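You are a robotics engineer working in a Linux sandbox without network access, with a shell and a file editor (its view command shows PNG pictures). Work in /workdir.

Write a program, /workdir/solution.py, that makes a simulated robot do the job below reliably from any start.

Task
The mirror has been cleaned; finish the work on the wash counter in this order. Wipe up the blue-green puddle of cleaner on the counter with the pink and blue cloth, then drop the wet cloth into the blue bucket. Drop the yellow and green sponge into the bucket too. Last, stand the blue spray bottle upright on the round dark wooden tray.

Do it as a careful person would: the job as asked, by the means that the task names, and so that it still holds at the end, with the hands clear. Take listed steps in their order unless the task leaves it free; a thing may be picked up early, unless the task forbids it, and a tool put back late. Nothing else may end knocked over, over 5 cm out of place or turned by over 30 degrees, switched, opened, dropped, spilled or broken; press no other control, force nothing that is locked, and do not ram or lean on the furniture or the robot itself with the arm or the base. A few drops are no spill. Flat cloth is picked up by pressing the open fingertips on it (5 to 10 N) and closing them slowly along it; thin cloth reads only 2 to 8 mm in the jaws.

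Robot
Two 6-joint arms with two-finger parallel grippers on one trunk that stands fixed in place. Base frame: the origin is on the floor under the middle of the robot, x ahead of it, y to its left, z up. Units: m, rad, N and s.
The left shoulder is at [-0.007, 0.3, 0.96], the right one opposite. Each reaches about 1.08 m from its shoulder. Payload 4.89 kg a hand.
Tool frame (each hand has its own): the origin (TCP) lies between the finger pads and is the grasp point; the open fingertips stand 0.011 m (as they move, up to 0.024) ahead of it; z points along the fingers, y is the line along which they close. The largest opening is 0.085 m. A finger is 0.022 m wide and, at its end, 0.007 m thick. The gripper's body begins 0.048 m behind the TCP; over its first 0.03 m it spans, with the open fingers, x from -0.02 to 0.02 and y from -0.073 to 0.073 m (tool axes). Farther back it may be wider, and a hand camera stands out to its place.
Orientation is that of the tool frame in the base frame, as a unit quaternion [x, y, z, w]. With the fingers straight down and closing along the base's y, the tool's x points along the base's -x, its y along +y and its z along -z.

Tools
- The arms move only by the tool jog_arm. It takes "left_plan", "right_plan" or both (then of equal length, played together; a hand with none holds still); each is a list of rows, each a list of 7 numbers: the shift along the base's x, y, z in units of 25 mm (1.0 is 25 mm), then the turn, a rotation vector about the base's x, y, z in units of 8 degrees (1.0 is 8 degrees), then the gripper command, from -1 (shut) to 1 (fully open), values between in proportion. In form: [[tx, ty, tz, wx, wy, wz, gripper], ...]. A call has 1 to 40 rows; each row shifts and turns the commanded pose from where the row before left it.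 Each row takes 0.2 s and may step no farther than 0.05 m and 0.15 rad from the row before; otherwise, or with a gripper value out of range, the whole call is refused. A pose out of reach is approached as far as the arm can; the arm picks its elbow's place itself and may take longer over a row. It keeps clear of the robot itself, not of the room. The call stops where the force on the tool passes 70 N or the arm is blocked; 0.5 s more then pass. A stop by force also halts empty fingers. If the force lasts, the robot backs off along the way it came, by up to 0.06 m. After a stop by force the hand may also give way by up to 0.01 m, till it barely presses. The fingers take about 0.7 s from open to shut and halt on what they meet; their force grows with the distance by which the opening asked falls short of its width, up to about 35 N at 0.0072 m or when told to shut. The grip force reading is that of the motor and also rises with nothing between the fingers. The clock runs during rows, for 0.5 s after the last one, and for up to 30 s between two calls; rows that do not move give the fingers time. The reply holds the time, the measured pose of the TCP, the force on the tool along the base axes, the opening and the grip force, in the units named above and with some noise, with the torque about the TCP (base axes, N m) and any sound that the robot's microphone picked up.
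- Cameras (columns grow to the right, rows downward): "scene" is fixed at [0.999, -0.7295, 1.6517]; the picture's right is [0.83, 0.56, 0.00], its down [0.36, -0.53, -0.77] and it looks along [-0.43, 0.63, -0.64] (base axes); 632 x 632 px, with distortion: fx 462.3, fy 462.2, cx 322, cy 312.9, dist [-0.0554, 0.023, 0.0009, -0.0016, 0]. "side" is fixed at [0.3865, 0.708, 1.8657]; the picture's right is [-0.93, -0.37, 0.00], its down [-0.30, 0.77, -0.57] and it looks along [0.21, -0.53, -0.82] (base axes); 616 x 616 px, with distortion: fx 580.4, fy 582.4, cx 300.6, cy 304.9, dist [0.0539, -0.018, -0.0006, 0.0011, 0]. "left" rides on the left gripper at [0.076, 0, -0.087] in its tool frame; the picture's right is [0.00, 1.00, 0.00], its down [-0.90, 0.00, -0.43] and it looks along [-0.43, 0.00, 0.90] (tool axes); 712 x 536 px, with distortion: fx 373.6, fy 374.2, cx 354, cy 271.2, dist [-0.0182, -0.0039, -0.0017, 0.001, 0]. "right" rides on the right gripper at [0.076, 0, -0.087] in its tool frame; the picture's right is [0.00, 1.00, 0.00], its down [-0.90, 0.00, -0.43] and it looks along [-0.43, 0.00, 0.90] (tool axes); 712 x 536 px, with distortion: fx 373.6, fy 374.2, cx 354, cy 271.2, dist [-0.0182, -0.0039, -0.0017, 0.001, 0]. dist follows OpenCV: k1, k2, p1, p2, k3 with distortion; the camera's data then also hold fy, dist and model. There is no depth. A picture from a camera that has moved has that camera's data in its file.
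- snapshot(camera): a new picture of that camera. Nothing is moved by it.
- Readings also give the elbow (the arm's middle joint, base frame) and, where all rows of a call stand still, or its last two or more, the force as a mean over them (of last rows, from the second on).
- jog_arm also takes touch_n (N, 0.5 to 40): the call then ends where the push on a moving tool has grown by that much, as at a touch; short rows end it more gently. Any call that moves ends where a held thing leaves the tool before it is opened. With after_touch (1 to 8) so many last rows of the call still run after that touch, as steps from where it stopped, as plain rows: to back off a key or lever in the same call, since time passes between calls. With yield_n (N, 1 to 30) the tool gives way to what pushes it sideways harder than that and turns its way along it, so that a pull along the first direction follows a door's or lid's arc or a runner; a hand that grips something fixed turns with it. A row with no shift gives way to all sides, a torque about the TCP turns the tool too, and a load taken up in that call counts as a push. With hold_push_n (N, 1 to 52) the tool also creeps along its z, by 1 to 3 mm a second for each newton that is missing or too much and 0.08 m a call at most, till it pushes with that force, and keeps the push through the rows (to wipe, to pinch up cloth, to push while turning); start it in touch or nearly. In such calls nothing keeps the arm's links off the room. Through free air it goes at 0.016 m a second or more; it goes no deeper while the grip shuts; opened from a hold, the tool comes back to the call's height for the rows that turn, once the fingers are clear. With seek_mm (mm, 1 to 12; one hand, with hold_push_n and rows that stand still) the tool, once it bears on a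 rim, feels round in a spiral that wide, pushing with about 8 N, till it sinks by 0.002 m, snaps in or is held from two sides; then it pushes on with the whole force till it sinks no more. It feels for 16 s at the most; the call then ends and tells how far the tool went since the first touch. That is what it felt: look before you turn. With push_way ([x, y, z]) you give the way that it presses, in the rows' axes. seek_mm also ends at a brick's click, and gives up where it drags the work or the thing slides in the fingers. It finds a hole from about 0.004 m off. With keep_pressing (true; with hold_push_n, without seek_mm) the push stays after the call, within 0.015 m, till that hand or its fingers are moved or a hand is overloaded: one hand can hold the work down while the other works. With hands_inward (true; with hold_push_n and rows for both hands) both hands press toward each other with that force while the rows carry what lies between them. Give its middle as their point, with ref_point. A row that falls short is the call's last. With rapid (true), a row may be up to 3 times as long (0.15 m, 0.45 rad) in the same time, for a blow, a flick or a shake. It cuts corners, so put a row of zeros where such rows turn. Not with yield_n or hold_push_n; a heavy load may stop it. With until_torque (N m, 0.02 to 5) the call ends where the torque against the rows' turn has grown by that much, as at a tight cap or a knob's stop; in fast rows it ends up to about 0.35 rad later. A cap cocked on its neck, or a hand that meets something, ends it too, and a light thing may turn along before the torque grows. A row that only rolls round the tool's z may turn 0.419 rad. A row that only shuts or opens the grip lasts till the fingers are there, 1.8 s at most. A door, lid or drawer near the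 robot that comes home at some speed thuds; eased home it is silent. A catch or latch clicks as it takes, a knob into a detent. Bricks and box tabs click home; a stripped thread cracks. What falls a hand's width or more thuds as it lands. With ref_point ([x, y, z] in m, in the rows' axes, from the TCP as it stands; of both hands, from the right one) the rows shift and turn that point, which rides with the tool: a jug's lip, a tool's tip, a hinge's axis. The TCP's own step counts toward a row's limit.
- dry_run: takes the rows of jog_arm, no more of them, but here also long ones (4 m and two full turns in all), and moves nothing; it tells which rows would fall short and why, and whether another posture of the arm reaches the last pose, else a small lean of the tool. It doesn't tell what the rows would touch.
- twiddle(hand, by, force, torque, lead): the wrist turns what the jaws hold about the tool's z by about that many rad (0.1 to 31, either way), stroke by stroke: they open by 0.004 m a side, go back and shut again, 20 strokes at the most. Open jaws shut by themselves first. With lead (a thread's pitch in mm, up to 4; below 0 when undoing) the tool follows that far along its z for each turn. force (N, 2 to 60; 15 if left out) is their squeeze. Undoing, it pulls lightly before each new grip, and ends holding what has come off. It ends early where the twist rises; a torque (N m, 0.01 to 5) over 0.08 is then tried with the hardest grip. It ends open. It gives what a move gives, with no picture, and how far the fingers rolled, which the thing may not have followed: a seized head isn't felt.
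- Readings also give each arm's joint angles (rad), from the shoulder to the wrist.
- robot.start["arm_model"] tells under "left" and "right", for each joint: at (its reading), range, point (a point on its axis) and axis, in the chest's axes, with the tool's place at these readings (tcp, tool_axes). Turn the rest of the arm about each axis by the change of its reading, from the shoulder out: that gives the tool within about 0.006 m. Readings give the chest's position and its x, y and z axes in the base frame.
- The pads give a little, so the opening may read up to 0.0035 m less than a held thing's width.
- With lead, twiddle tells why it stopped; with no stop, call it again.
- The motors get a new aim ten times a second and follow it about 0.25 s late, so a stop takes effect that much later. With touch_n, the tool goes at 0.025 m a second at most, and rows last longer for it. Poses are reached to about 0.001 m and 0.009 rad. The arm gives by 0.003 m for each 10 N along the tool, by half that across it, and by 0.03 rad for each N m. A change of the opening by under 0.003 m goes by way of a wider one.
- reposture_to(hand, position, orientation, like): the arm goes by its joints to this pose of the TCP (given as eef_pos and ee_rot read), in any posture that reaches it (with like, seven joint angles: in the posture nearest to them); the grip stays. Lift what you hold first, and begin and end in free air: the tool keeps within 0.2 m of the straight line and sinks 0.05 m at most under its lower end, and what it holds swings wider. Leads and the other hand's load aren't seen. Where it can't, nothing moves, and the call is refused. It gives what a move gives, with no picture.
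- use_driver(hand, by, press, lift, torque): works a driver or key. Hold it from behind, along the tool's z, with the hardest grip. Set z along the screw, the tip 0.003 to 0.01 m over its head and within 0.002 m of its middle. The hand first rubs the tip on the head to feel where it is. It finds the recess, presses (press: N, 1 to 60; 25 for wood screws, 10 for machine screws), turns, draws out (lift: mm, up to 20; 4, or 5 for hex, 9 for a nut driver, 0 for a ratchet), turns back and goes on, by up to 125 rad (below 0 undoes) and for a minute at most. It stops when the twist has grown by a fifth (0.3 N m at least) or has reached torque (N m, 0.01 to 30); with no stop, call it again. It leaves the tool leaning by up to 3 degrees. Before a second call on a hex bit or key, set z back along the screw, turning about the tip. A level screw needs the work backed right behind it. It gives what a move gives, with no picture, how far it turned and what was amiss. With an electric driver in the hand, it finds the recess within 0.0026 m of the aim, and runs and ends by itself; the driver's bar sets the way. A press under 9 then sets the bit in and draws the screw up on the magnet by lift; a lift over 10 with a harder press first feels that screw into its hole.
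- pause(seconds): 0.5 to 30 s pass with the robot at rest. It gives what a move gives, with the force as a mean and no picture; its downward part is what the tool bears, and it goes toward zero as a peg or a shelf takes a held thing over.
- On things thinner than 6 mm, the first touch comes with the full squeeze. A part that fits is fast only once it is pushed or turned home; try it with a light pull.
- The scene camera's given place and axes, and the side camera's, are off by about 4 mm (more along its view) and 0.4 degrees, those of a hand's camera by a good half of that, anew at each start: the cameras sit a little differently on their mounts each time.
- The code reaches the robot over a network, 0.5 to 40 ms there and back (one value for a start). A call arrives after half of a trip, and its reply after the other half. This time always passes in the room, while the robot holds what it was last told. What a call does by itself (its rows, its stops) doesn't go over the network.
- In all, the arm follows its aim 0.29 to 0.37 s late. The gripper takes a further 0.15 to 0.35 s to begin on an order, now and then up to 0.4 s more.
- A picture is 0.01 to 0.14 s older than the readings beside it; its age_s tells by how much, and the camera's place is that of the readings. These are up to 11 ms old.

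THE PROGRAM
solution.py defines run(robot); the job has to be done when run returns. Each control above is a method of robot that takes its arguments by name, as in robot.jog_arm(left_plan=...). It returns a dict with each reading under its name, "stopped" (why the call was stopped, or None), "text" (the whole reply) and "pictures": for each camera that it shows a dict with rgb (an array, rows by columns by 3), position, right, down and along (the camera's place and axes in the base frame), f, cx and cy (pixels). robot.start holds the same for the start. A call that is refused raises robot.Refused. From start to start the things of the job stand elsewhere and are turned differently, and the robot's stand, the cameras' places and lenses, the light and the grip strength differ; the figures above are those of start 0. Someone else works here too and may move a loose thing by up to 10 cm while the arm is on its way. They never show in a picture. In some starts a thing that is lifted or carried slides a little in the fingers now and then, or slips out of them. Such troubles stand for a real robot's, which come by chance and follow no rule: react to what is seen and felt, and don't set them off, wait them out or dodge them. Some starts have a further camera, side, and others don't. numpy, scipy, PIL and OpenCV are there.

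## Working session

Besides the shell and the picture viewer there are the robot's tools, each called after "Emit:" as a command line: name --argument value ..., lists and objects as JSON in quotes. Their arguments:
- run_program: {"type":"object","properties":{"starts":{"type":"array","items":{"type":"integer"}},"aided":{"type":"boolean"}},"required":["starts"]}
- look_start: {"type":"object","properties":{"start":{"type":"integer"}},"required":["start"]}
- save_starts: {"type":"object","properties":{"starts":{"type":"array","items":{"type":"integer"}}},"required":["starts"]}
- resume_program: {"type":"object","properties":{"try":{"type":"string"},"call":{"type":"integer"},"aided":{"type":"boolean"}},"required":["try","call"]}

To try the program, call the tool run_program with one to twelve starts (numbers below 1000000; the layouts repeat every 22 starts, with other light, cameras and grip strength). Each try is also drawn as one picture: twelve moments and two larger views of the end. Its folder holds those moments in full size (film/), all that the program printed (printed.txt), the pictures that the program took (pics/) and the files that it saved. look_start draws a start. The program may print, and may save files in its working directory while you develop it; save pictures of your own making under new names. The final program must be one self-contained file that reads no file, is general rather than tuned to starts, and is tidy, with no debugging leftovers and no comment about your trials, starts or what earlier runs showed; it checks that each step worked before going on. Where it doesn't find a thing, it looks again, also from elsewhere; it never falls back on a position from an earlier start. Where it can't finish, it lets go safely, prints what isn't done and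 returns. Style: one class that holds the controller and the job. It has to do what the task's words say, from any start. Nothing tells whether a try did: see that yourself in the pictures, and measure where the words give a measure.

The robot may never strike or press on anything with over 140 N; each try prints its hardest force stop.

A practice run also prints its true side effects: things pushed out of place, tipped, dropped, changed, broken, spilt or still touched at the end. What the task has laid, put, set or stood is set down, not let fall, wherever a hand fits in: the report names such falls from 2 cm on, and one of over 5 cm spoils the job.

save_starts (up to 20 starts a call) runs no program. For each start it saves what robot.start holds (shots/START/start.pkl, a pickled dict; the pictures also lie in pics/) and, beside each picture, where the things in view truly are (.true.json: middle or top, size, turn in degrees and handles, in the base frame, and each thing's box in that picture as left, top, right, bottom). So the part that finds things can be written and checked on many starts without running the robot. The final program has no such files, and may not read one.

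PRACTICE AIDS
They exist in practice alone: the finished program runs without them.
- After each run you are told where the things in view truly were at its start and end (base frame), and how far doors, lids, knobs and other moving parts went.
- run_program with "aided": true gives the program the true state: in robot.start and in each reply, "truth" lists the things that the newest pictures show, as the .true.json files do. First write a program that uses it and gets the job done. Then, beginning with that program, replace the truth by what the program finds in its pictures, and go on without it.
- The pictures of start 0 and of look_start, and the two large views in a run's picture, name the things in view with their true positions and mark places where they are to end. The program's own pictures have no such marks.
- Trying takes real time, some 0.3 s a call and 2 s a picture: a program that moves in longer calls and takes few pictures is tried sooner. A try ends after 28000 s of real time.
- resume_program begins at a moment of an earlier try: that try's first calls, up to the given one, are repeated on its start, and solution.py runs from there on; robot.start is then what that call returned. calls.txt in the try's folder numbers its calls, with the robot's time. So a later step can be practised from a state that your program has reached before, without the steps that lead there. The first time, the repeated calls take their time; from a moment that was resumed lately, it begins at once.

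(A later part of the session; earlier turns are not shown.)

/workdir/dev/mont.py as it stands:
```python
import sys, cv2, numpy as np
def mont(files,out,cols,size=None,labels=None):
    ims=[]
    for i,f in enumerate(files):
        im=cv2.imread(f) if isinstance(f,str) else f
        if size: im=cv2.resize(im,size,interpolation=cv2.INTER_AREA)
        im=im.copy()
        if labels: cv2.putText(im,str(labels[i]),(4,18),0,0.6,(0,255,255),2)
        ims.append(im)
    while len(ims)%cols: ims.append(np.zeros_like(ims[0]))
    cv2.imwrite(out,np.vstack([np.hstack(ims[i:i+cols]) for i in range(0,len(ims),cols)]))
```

View /workdir/view/scene0.png

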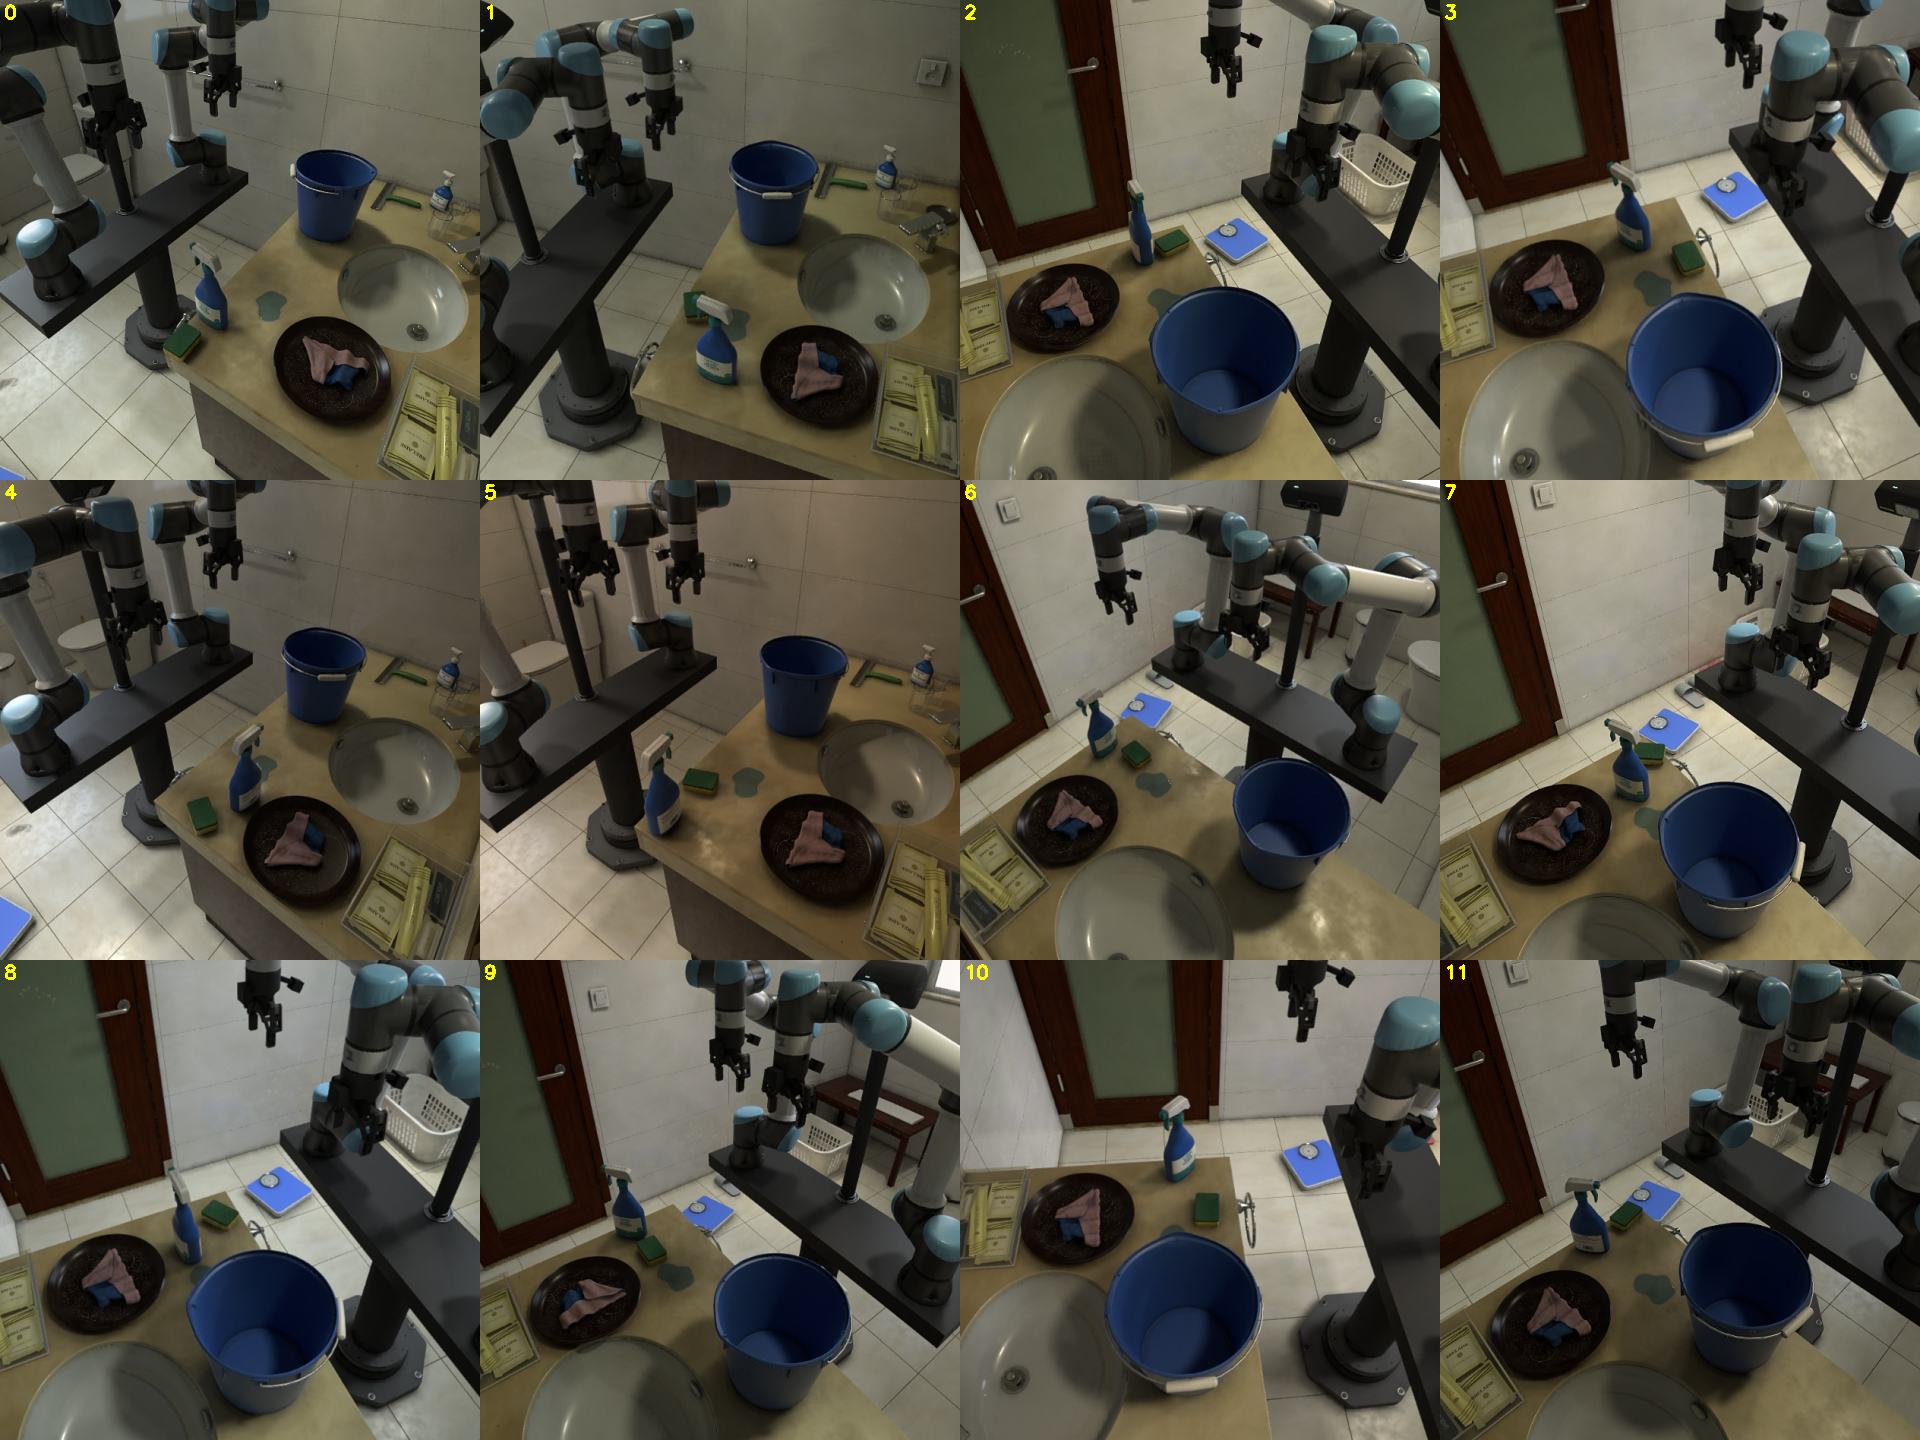

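View /workdir/view/scene1.png

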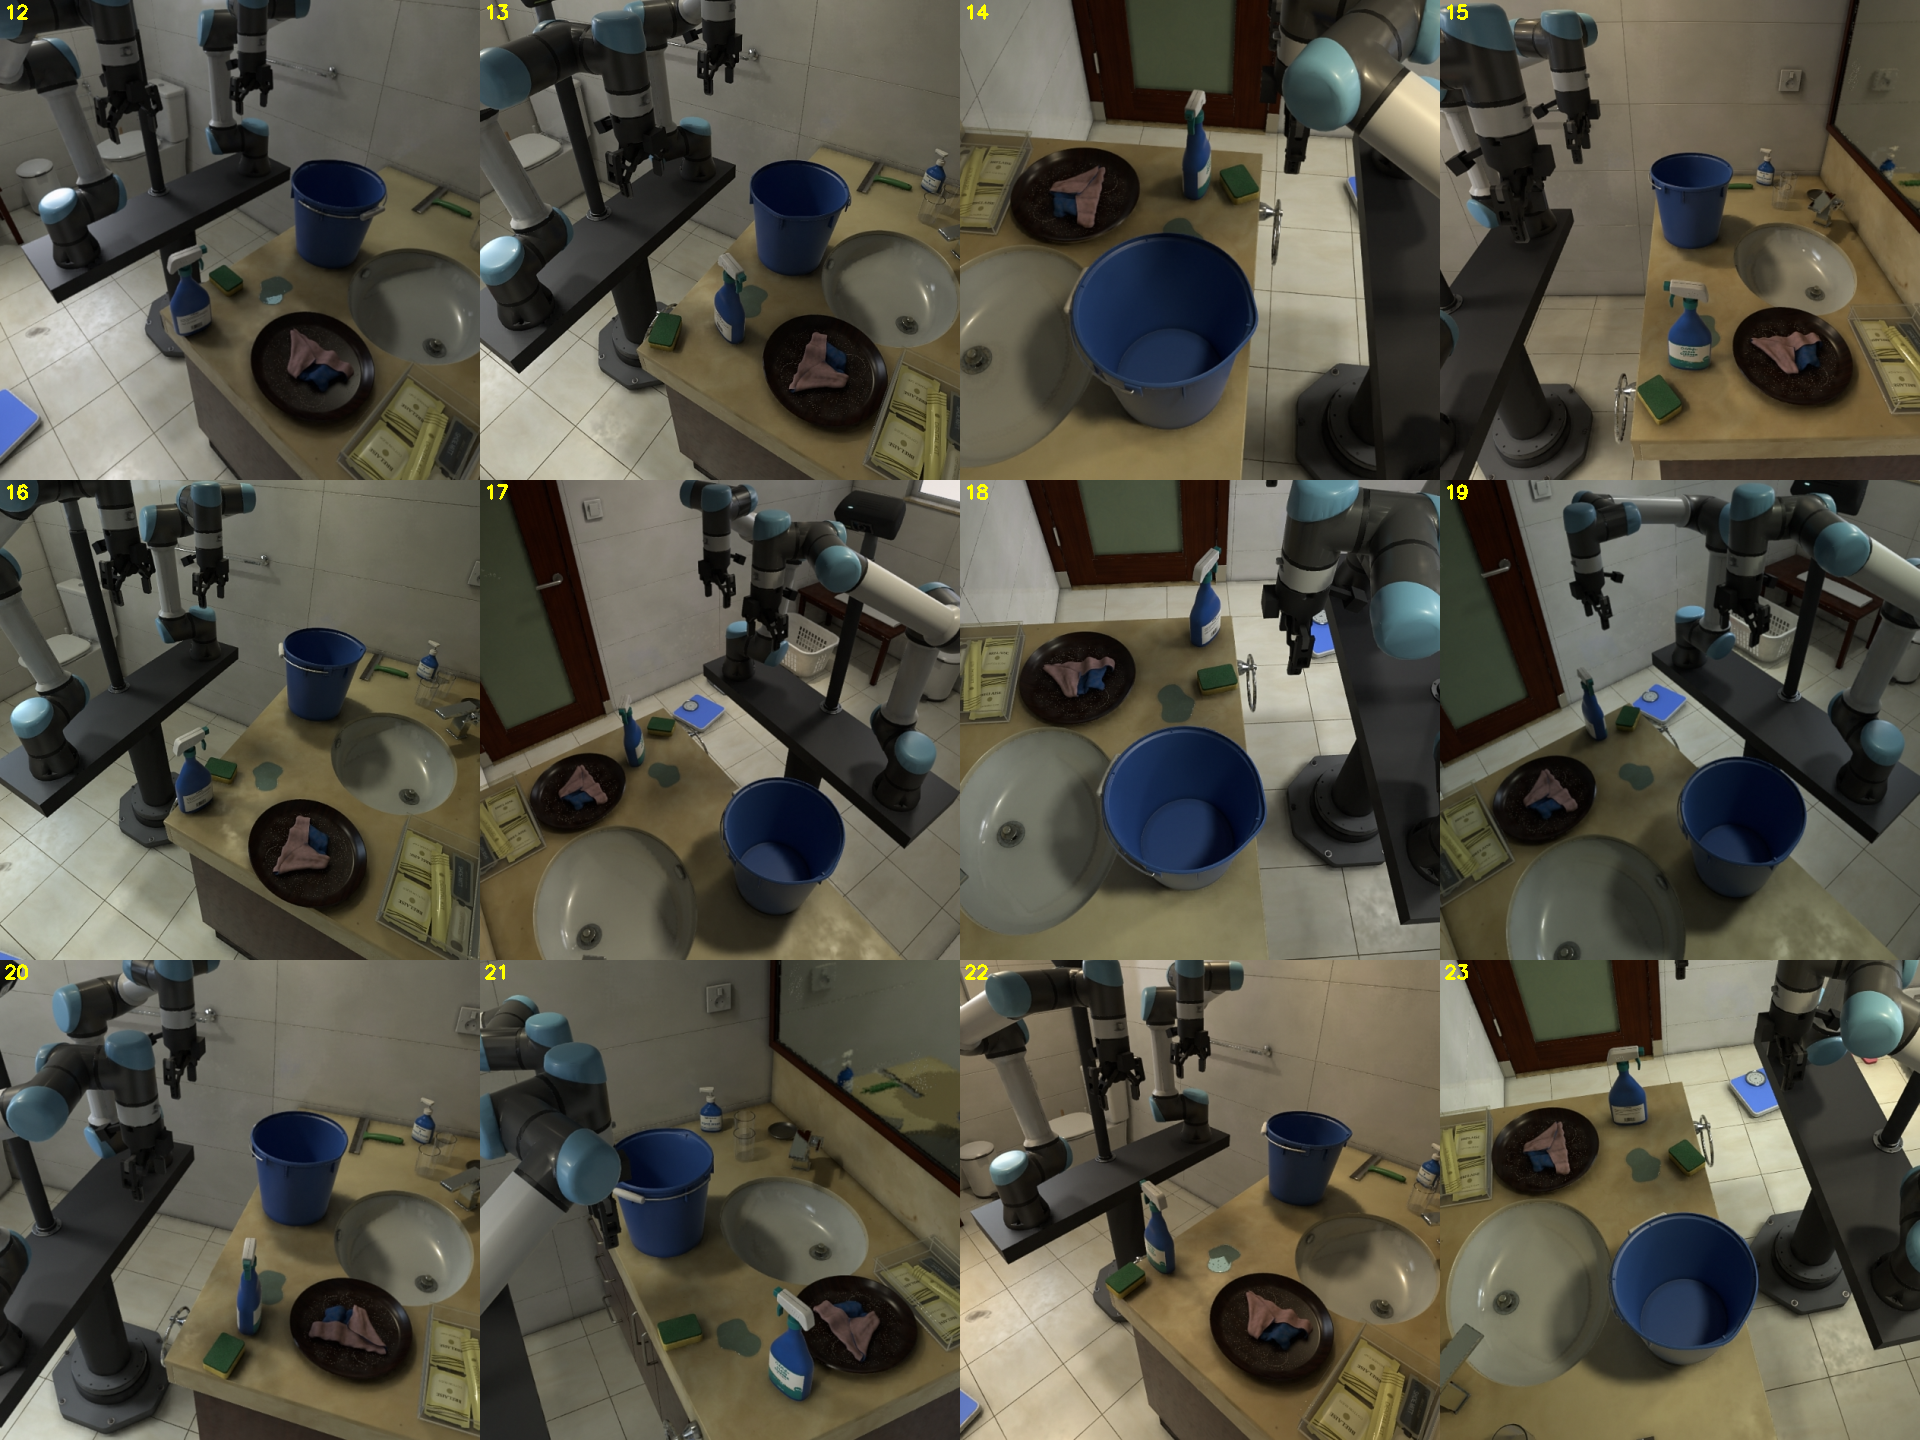

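```bash
cd /workdir; python3 -c "
import sys; sys.path.insert(0,'dev')
from mont import *
r=range(22)
mont([cv2.imread(f'shots/{s}/pics/000_right.png')[170:536,150:712] for s in r],f'view/right.png',4,(480,312),list(r))
"
```

```text
(no output)
```

View /workdir/view/right.png

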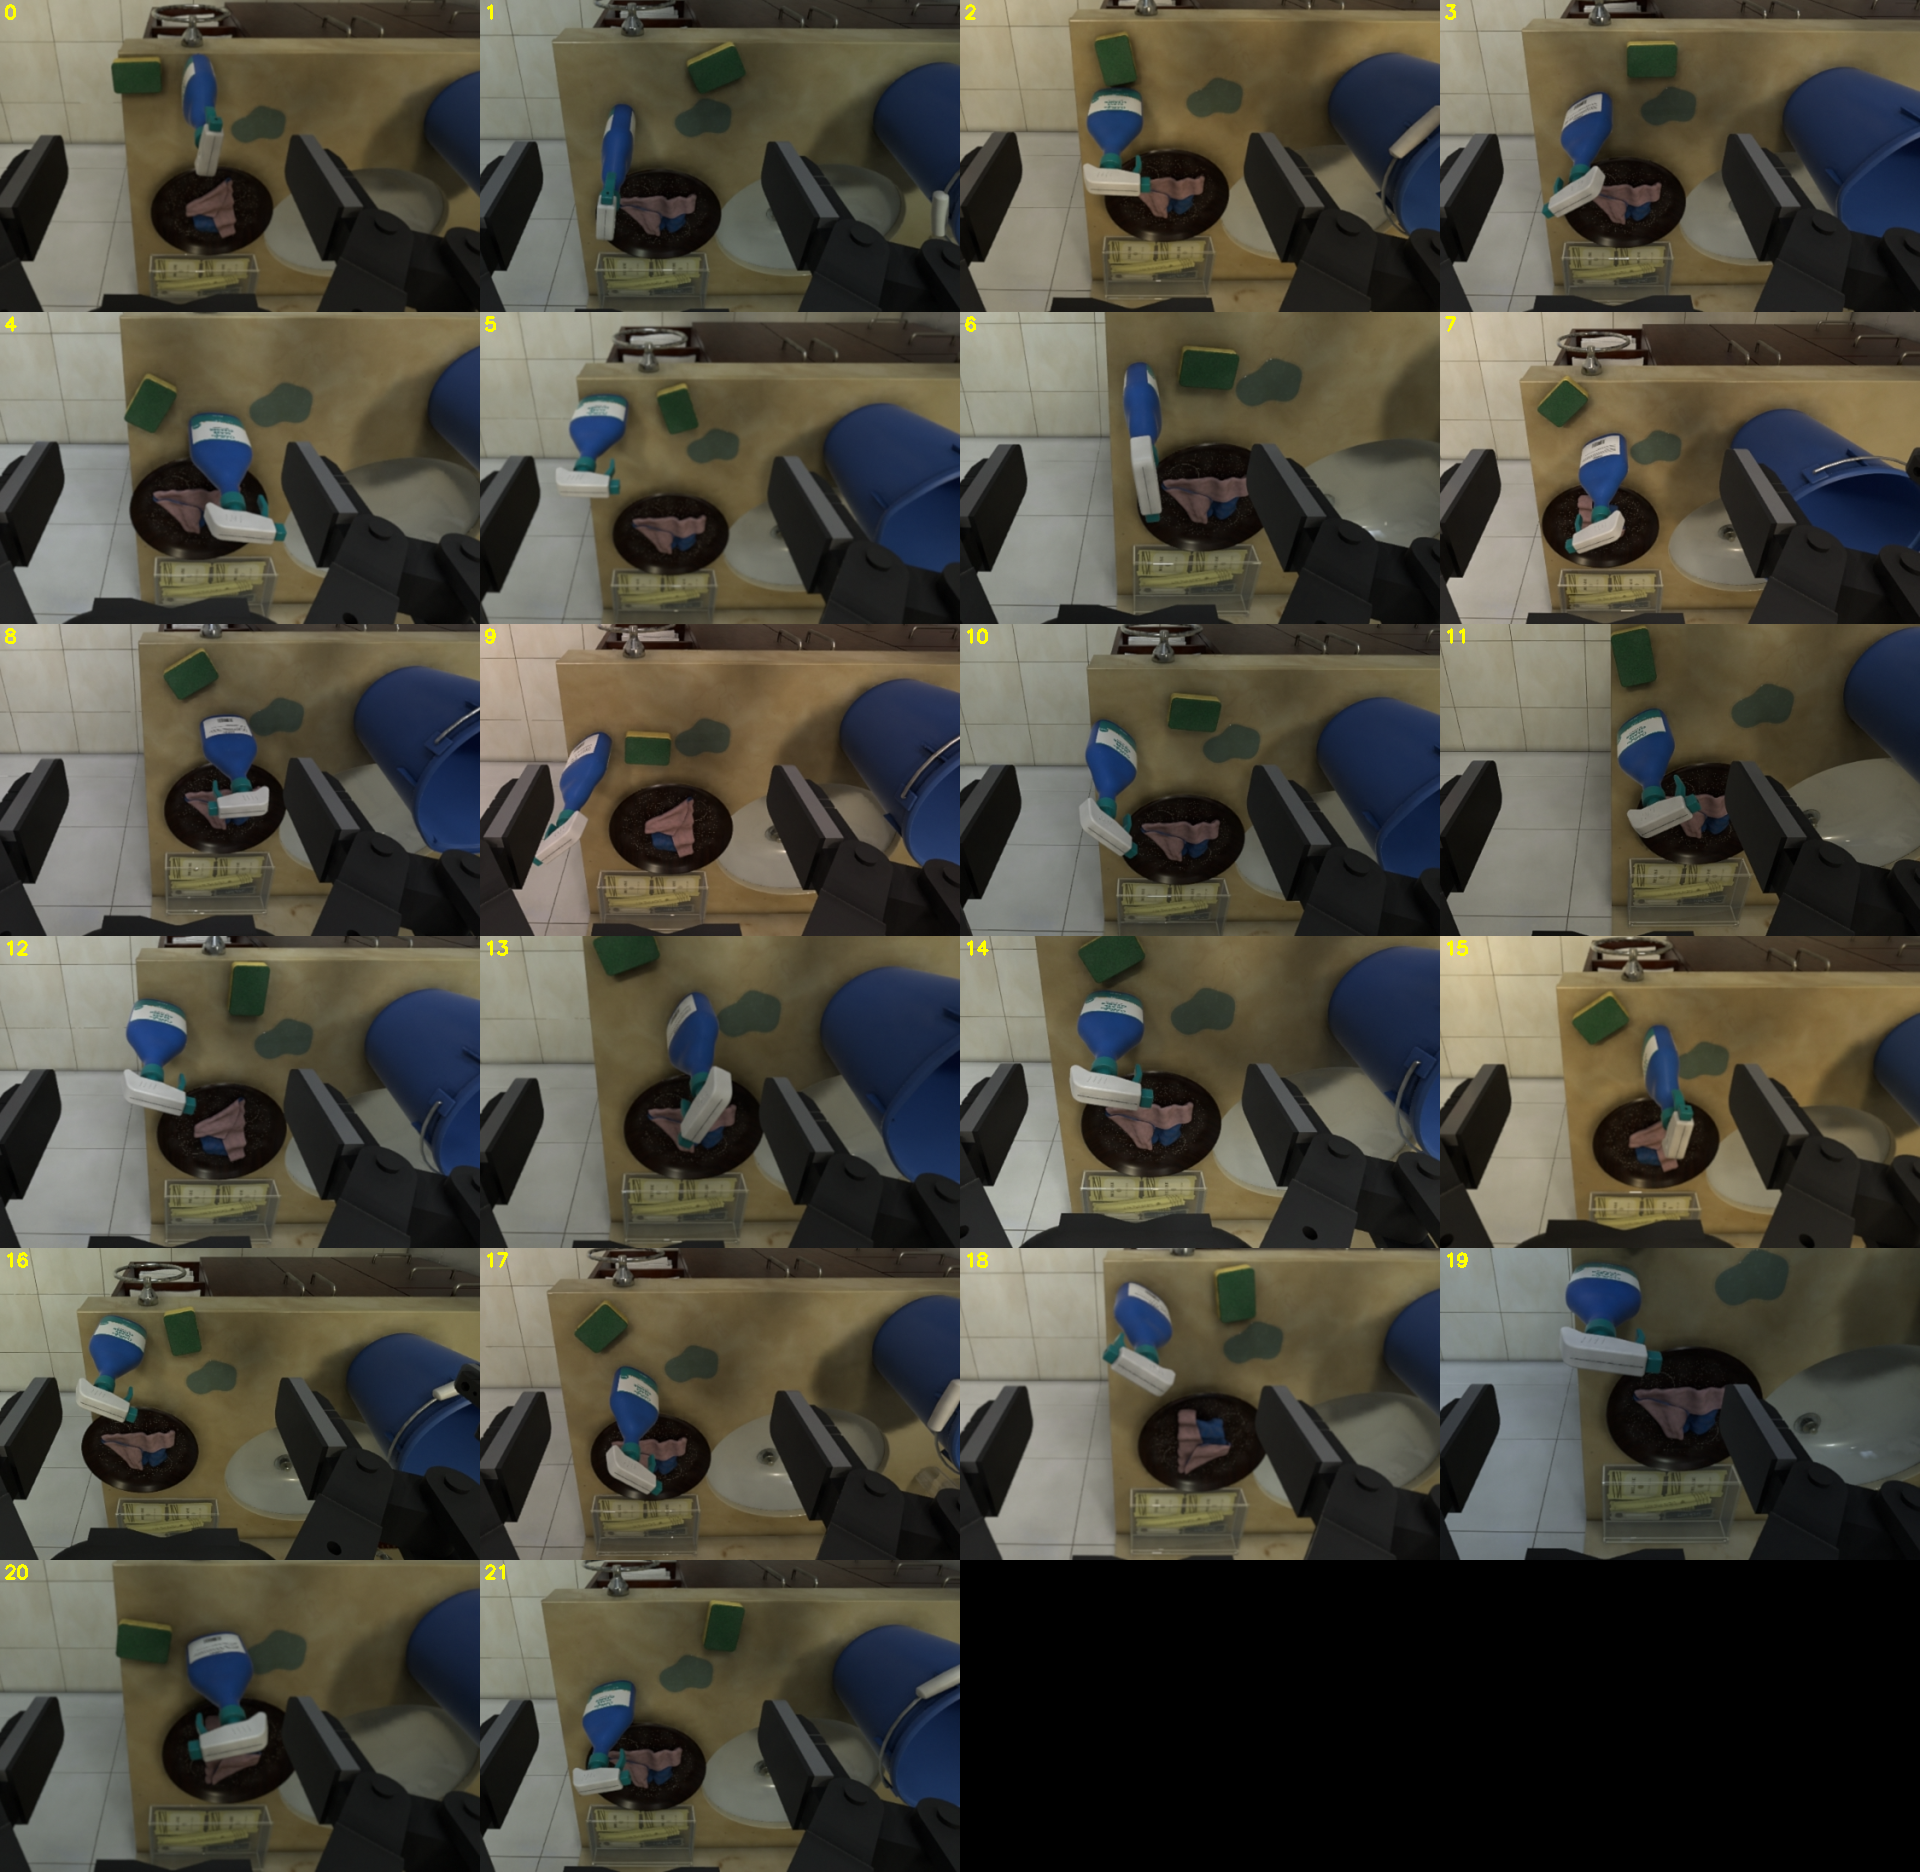

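```bash
cd /workdir; cat > dev/base.py <<'E'
import numpy as np, cv2, pickle, time
from scipy.spatial.transform import Rotation as Rot

def tool(yaw=0., lean=0., az=0.):
    """fingers down, turned by yaw, then leaning by lean toward azimuth az (deg)"""
    R = Rot.from_euler('z', yaw, degrees=True) * Rot.from_quat([0,1,0,0])
    a = np.radians(az)
    return Rot.from_rotvec(np.radians(lean)*np.array([np.sin(a), -np.cos(a), 0])) * R

class X:
    def __init__(s, robot):
        s.r = robot; s.st = robot.start
        s.grip = {h: (1. if s.st[h+'_gripper_width']>0.08 else -1.) for h in ('left','right')}
        s.n = 0
    def pose(s,h): return np.array(s.st[h+'_eef_pos']), Rot.from_quat(s.st[h+'_ee_rot'])
    def rows(s,h,pts,step=0.04,turn=0.12):
        p0,R0 = s.pose(h); out=[]
        for p,R in pts:
            p=np.array(p,float); R=R if R is not None else R0
            w=(R*R0.inv()).as_rotvec()
            n=max(1,int(np.ceil(max(np.linalg.norm(p-p0)/step,np.linalg.norm(w)/turn))))
            out+=[[*((p-p0)/n/0.025),*(w/n/np.radians(8)),s.grip[h]]]*n
            p0,R0=p,R
        return [[float(v) for v in r] for r in out]
    def jog(s,h,rows,tag='',**k):
        for i in range(0,len(rows),40):
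            t=time.time()
            s.st=s.r.jog_arm(**{h+'_plan':rows[i:i+40]},**k)
            s.rep(h,tag,time.time()-t)
            if s.st['stopped']: break
        return s.st
    def rep(s,h,tag,dt=0):
        st=s.st
        print(f"[{tag}] t={st['clock']} real={dt:.1f} p={st[h+'_eef_pos']} F={st[h+'_wrist_force']} T={st[h+'_wrist_torque']} w={st[h+'_gripper_width']} gf={st[h+'_gripper_force']} stop={st['stopped']} pics={list(st.get('pictures',{}))}")
        extra=[l for l in st['text'].split('\n') if not l.startswith(('left_','right_','chest','clock'))]
        if extra: print('     ',extra)
    def go(s,h,p,R=None,tag='go',step=0.04,**k): return s.jog(h,s.rows(h,[(p,R)],step),tag,**k)
    def path(s,h,pts,tag='path',step=0.04,**k): return s.jog(h,s.rows(h,pts,step),tag,**k)
    def setgrip(s,h,g,n=1,hold=2,**k):
        gs=list(np.linspace(s.grip[h],g,n+1)[1:])+[g]*hold; s.grip[h]=g
        return s.jog(h,[[0,0,0,0,0,0,float(x)] for x in gs],'grip',**k)
    def snap(s,*cams):
        for c in cams:
            r=s.r.snapshot(camera=c)
            if 'truth' in r: s.truth=r['truth']
        return r
    def thing(s,name,tr=None):
        tr=tr or s.r.start['truth']
        if isinstance(tr,dict): tr=tr['things']
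        return next(t for t in tr if t['name']==name)
def lookat(target, cam, upx=(1,0,0)):
    """tool pose whose camera stands at cam and looks at target; picture-down near upx"""
    al=np.array(target,float)-cam; al/=np.linalg.norm(al)
    dn=np.array(upx,float); dn-=al*(dn@al); dn/=np.linalg.norm(dn)
    rt=np.cross(dn,al)
    C=np.array([[0,1,0],[-0.9018,0,-0.432],[-0.432,0,0.9018]]).T
    R=Rot.from_matrix(np.array([rt,dn,al]).T@C.T)
    return np.array(cam)-R.apply([0.076,0,-0.087]),R
E
cat > dev/e1.py <<'E'
def run(robot):
    x=X(robot)
    print(robot.start['truth'])
    c=np.array(x.thing('cleaning cloth')['centre'])
    x.go('left',[0.42,0.25,1.3],tool(-40,15,-40))
    x.go('right',[0.55,-0.15,1.25],tool(0,25,0)); x.snap('right')
    x.go('right',[0.72,-0.15,1.18],tool(10,20,10)); x.snap('right')
    R=tool(15,12,15)
    print(robot.dry_run(right_plan=x.rows('right',[([0.84,-0.15,1.12],tool(15,20,15)),([c[0],c[1],0.95],R),([c[0],c[1],0.82],R)]))['text'])
    x.go('right',[0.84,-0.15,1.12],tool(15,20,15)); x.snap('right')
    x.go('right',[c[0],c[1],0.92],R); x.snap('right','scene','side')
    x.go('right',[c[0],c[1],0.80],R,step=0.01,touch_n=5); x.snap('right','scene')
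    x.setgrip('right',-1,n=12,hold=3,hold_push_n=7); x.snap('right','scene')
    p,_=x.pose('right')
    x.go('right',p+[0,0,0.08],step=0.02); x.snap('right','scene')
    x.go('right',p+[-0.04,0.02,0.22],step=0.03); x.snap('right','scene','side','left')
    print(x.truth)
E
cat dev/base.py dev/e1.py > solution.py
```

```text
(no output)
```

Emit:
run_program --starts '[0]' --aided true

```text
start 0: the program ran to its end; ended at 25 s after 26 calls; force stops 0; side effects: cloth is still touched; cloth was laid on the spill, not wiped over it; picture: runs/003_start0/film.png
truly, at the start (base frame, m): cleaning cloth middle [0.92, -0.19, 0.817]; bucket middle [0.65, 0.365, 0.932], turned -62.0 degrees; sponge middle [0.552, -0.361, 0.816]; glass cleaner spray middle [0.562, -0.243, 0.935], turned -6.0 degrees; round tray top [0.92, -0.196, 0.805], turned -177.0 degrees; glass cleaner spray trigger middle [0.525, -0.239, 1.025], turned to -0.0 degrees (shut 0.0, open 20.0); bucket handle middle [0.533, 0.302, 1.038], turned to 93.0 degrees (shut 93.0, open -93.0)
truly, at the end (base frame, m): cleaning cloth middle [0.882, -0.168, 1.032]; bucket middle [0.65, 0.365, 0.932], turned -62.0 degrees; sponge middle [0.552, -0.361, 0.816]; glass cleaner spray middle [0.562, -0.243, 0.935], turned -6.0 degrees; round tray top [0.92, -0.196, 0.805], turned -177.0 degrees; round tray middle [0.92, -0.196, 0.815], turned -177.0 degrees; bucket handle middle [0.533, 0.302, 1.038], turned to 93.0 degrees (shut 93.0, open -93.0); glass cleaner spray trigger middle [0.525, -0.239, 1.025], turned to -0.0 degrees (shut 0.0, open 20.0); amenity box lid middle [1.188, -0.21, 0.859], turned to -0.0 degrees (shut 0.0, open 100.0); shower cap sachet middle [1.156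, -0.144, 0.808]; cotton buds sachet middle [1.159, -0.28, 0.808]; amenity box middle [1.195, -0.21, 0.828], turned -90.0 degrees; dental kit sachet middle [1.217, -0.216, 0.81]; comb sachet middle [1.232, -0.238, 0.807]
truly, parts that move: glass cleaner spray trigger turns from 0 (shut) to 20 (open) degrees: -0 at the start, -0 to -0 on the way, -0 at the end; bucket handle turns from 93 (shut) to -93 (open) degrees: 93 at the start, 93 to 93 on the way, 93 at the end; amenity box lid turns from 0 (shut) to 100 (open) degrees: -0 at the start, -0 to -0 on the way, -0 at the end; basin stopper slides from 0 (shut) to 13 (open) mm: 13 at the start, 13 to 13 on the way, 13 at the end
=[]
      ["right joints allow a turn about the tool's z of: [3.142, -2.793]"]
[{'name': 'cleaning cloth', 'centre': [0.882, -0.168, 1.032], 'corners': [[0.942, -0.205, 1.02], [0.942, -0.123, 0.987], [0.804, -0.136, 1.012], [0.843, -0.203, 1.057]], 'top_z': 1.068}, {'name': 'bucket', 'centre': [0.65, 0.365, 0.932], 'size': [0.28, 0.276, 0.265], 'yaw': -62.0, 'tilt': 0, 'foot_top_z': [0.8, 1.065]}, {'name': 'sponge', 'centre': [0.552, -0.361, 0.816], 'corners': [[0.583, -0.405, 0.817], [0.581, -0.315, 0.829], [0.521, -0.317, 0.803], [0.523, -0.407, 0.803]], 'top_z': 0.832}, {'name': 'glass cleaner spray', 'centre': [0.562, -0.243, 0.935], 'size': [0.111, 0.058, 0.27], 'yaw': -6.0, 'tilt': 0, 'foot_top_z': [0.8, 1.07]}, {'name': 'round tray', 'top': [0.92, -0.196, 0.805], 'size': [0.17, 0.17], 'yaw': -177.0}, {'name': 'round tray', 'centre': [0.92, -0.196, 0.815], 'size': [0.302, 0.302, 0.03], 'yaw': -177.0, 'tilt': 0, 'foot_top_z': [0.8, 0.83]}, {'name': 'bucket handle', 'centre': [0.533, 0.302, 1.038], 'handles': [[0.522, 0.296, 1.037]], 'moves': 'turns', 'axis': [0.48, -0.88, 0.0], 'pivot':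 [0.65, 0.365, 1.045], 'now': 93.0, 'shut_open': [93.0, -93.0]}, {'name': 'glass cleaner spray trigger', 'centre': [0.525, -0.239, 1.025], 'handles': [[0.518, -0.238, 1.02]], 'moves': 'turns', 'axis': [-0.11, -0.99, 0.0], 'pivot': [0.529, -0.239, 1.048], 'now': -0.0, 'shut_open': [0.0, 20.0]}, {'name': 'amenity box lid', 'centre': [1.188, -0.21, 0.859], 'handles': [[1.09, -0.21, 0.859]], 'moves': 'turns', 'axis': [0.0, 1.0, 0.0], 'pivot': [1.283, -0.21, 0.859], 'now': -0.0, 'shut_open': [0.0, 100.0]}, {'name': 'shower cap sachet', 'centre': [1.156, -0.144, 0.808], 'corners': [[1.206, -0.206, 0.806], [1.202, -0.079, 0.806], [1.106, -0.082, 0.812], [1.111, -0.209, 0.812]], 'top_z': 0.812}, {'name': 'cotton buds sachet', 'centre': [1.159, -0.28, 0.808], 'corners': [[1.209, -0.22, 0.808], [1.114, -0.217, 0.81], [1.109, -0.34, 0.81], [1.205, -0.343, 0.809]], 'top_z': 0.812}, {'name': 'amenity box', 'centre': [1.195, -0.21, 0.828], 'size': [0.29, 0.198, 0.056], 'yaw': -90.0, 'tilt': 0, 'foot_top_z': [0.8, 0.856]}, {'name': 'dental kit sachet', 'centre': [1.217, -0.216, 0.81], 'corners': [[1.257, -0.323, 0.807], [1.219, -0.102, 0.808], [1.176, -0.109, 0.81], [1.214, -0.33, 0.81]], 'top_z': 0.816}, {'name': 'comb sachet', 'centre': [1.232, -0.238, 0.807], 'corners': [[1.254, -0.337, 0.807], [1.25, -0.138, 0.807], [1.21, -0.139, 0.805], [1.214, -0.338, 0.807]], 'top_z': 0.812}]
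```

```bash
cd /workdir/runs/003_start0; ls . pics film; cut -c1-330 printed.txt | grep -v "^\[{" | grep -v "^left_\|^right_"; cat calls.txt | cut -c1-150 | head -8
```

```text
.:
calls.txt
film
film.png
pics
printed.txt
solution.py

film:
00_0s.png
01_6s.png
02_10s.png
03_10s.png
04_15s.png
05_15s.png
06_21s.png
07_21s.png
08_23s.png
09_23s.png
10_25s.png
11_25s.png

pics:
000_left.json
000_left.png
000_right.json
000_right.png
000_scene.json
000_scene.png
000_side.json
000_side.png
003_right.json
003_right.png
006_right.json
006_right.png
009_right.json
009_right.png
011_right.json
011_right.png
012_scene.json
012_scene.png
013_side.json
013_side.png
016_right.json
016_right.png
017_scene.json
017_scene.png
020_right.json
020_right.png
021_scene.json
021_scene.png
023_right.json
023_right.png
024_scene.json
024_scene.png
026_right.json
026_right.png
027_scene.json
027_scene.png
028_side.json
028_side.png
029_left.json
029_left.png
[go] t=2.2 real=2.5 p=[0.4206, 0.25, 1.3002] F=[0.7, 0.5, 0.1] T=[-0.03, -0.03, 0.0] w=0.085 gf=0.1 stop=None pics=[]
      ["left joints allow a turn about the tool's z of: [2.269, -3.665]"]
[go] t=4.1 real=2.2 p=[0.549, -0.15, 1.2527] F=[0.5, 0.2, -0.1] T=[-0.01, 0.0, 0.01] w=0.0851 gf=0.1 stop=None pics=[]
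      ["right joints allow a turn about the tool's z of: [2.618, -3.316]"]
[go] t=5.9 real=2.0 p=[0.7212, -0.15, 1.1798] F=[1.1, -0.2, 0.2] T=[-0.02, -0.03, 0.01] w=0.0851 gf=0.1 stop=None pics=[]
      ["right joints allow a turn about the tool's z of: [2.967, -2.967]"]
every row is in reach
[go] t=7.5 real=1.5 p=[0.8385, -0.1498, 1.1194] F=[-0.2, 0.2, -1.1] T=[-0.01, -0.03, 0.03] w=0.0851 gf=0.1 stop=None pics=[]
      ["right joints allow a turn about the tool's z of: [3.142, -2.967]"]
[go] t=9.5 real=2.1 p=[0.9228, -0.1891, 0.9179] F=[0.0, 0.0, -0.5] T=[-0.03, 0.02, 0.03] w=0.0851 gf=0.1 stop=None pics=[]
      ["right joints allow a turn about the tool's z of: [3.142, -2.793]"]
[go] t=14.7 real=8.8 p=[0.9206, -0.191, 0.8219] F=[-0.9, 0.3, 2.7] T=[-0.07, 0.01, -0.02] w=0.0851 gf=0.2 stop=stopped in row 12 (right hand): the force on the tool changed by as much as was asked; the commanded pose now lies on the row's line, as far along as the tool got pics=[]
      ["right joints allow a turn about the tool's z of: [3.142, -2.793]", "stopped in row 12 (right hand): the force on the tool changed by as much as was asked; the commanded pose now lies on the row's line, as far along as the tool got"]
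[grip] t=21.1 real=37.4 p=[0.9193, -0.1918, 0.8344] F=[0.8, -1.3, 6.3] T=[-0.09, 0.01, -0.02] w=0.0104 gf=29.5 stop=None pics=[]
      ["right joints allow a turn about the tool's z of: [3.142, -2.793]"]
[go] t=22.7 real=11.4 p=[0.9183, -0.1918, 0.9092] F=[-0.1, 0.2, 0.6] T=[-0.03, 0.01, 0.0] w=0.0099 gf=28.8 stop=None pics=[]
      ["right joints allow a turn about the tool's z of: [3.142, -2.793]"]
[go] t=24.7 real=14.0 p=[0.8799, -0.1717, 1.0555] F=[0.1, -0.5, -0.7] T=[-0.03, 0.0, -0.01] w=0.0099 gf=28.8 stop=None pics=[]
      ["right joints allow a turn about the tool's z of: [3.142, -2.793]"]
1 2.2 s jog_arm
2 4.1 s jog_arm
3 4.2 s snapshot
4 5.9 s jog_arm
5 6.0 s snapshot
6 6.0 s dry_run
7 7.5 s jog_arm
8 7.6 s snapshot
```

View /workdir/runs/003_start0/film.png

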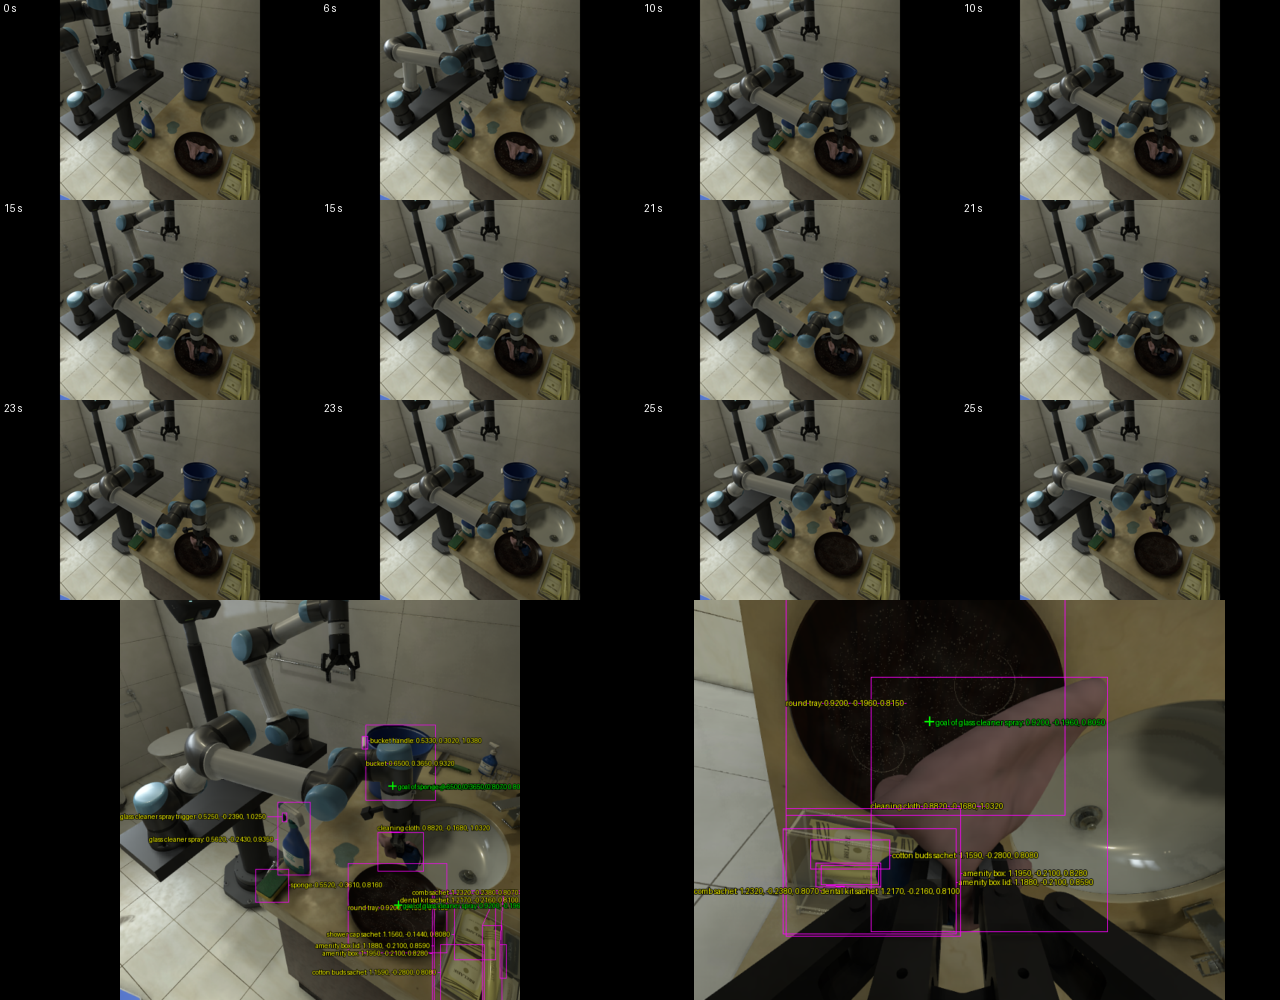

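```bash
cd /workdir; python3 -c "
import sys; sys.path.insert(0,'dev')
from mont import *
d='runs/003_start0/pics/'
f=['003_right','006_right','009_right','011_right','020_right','026_right']
ims=[cv2.imread(d+x+'.png') for x in f]
ims+=[cv2.imread(d+'027_scene.png')[330:500,330:556],cv2.imread(d+'028_side.png')[0:300,50:450],cv2.imread(d+'029_left.png')]
mont(ims,'view/a.png',3,(600,450),f+['scene','side','left'])
"
```

```text
(no output)
```

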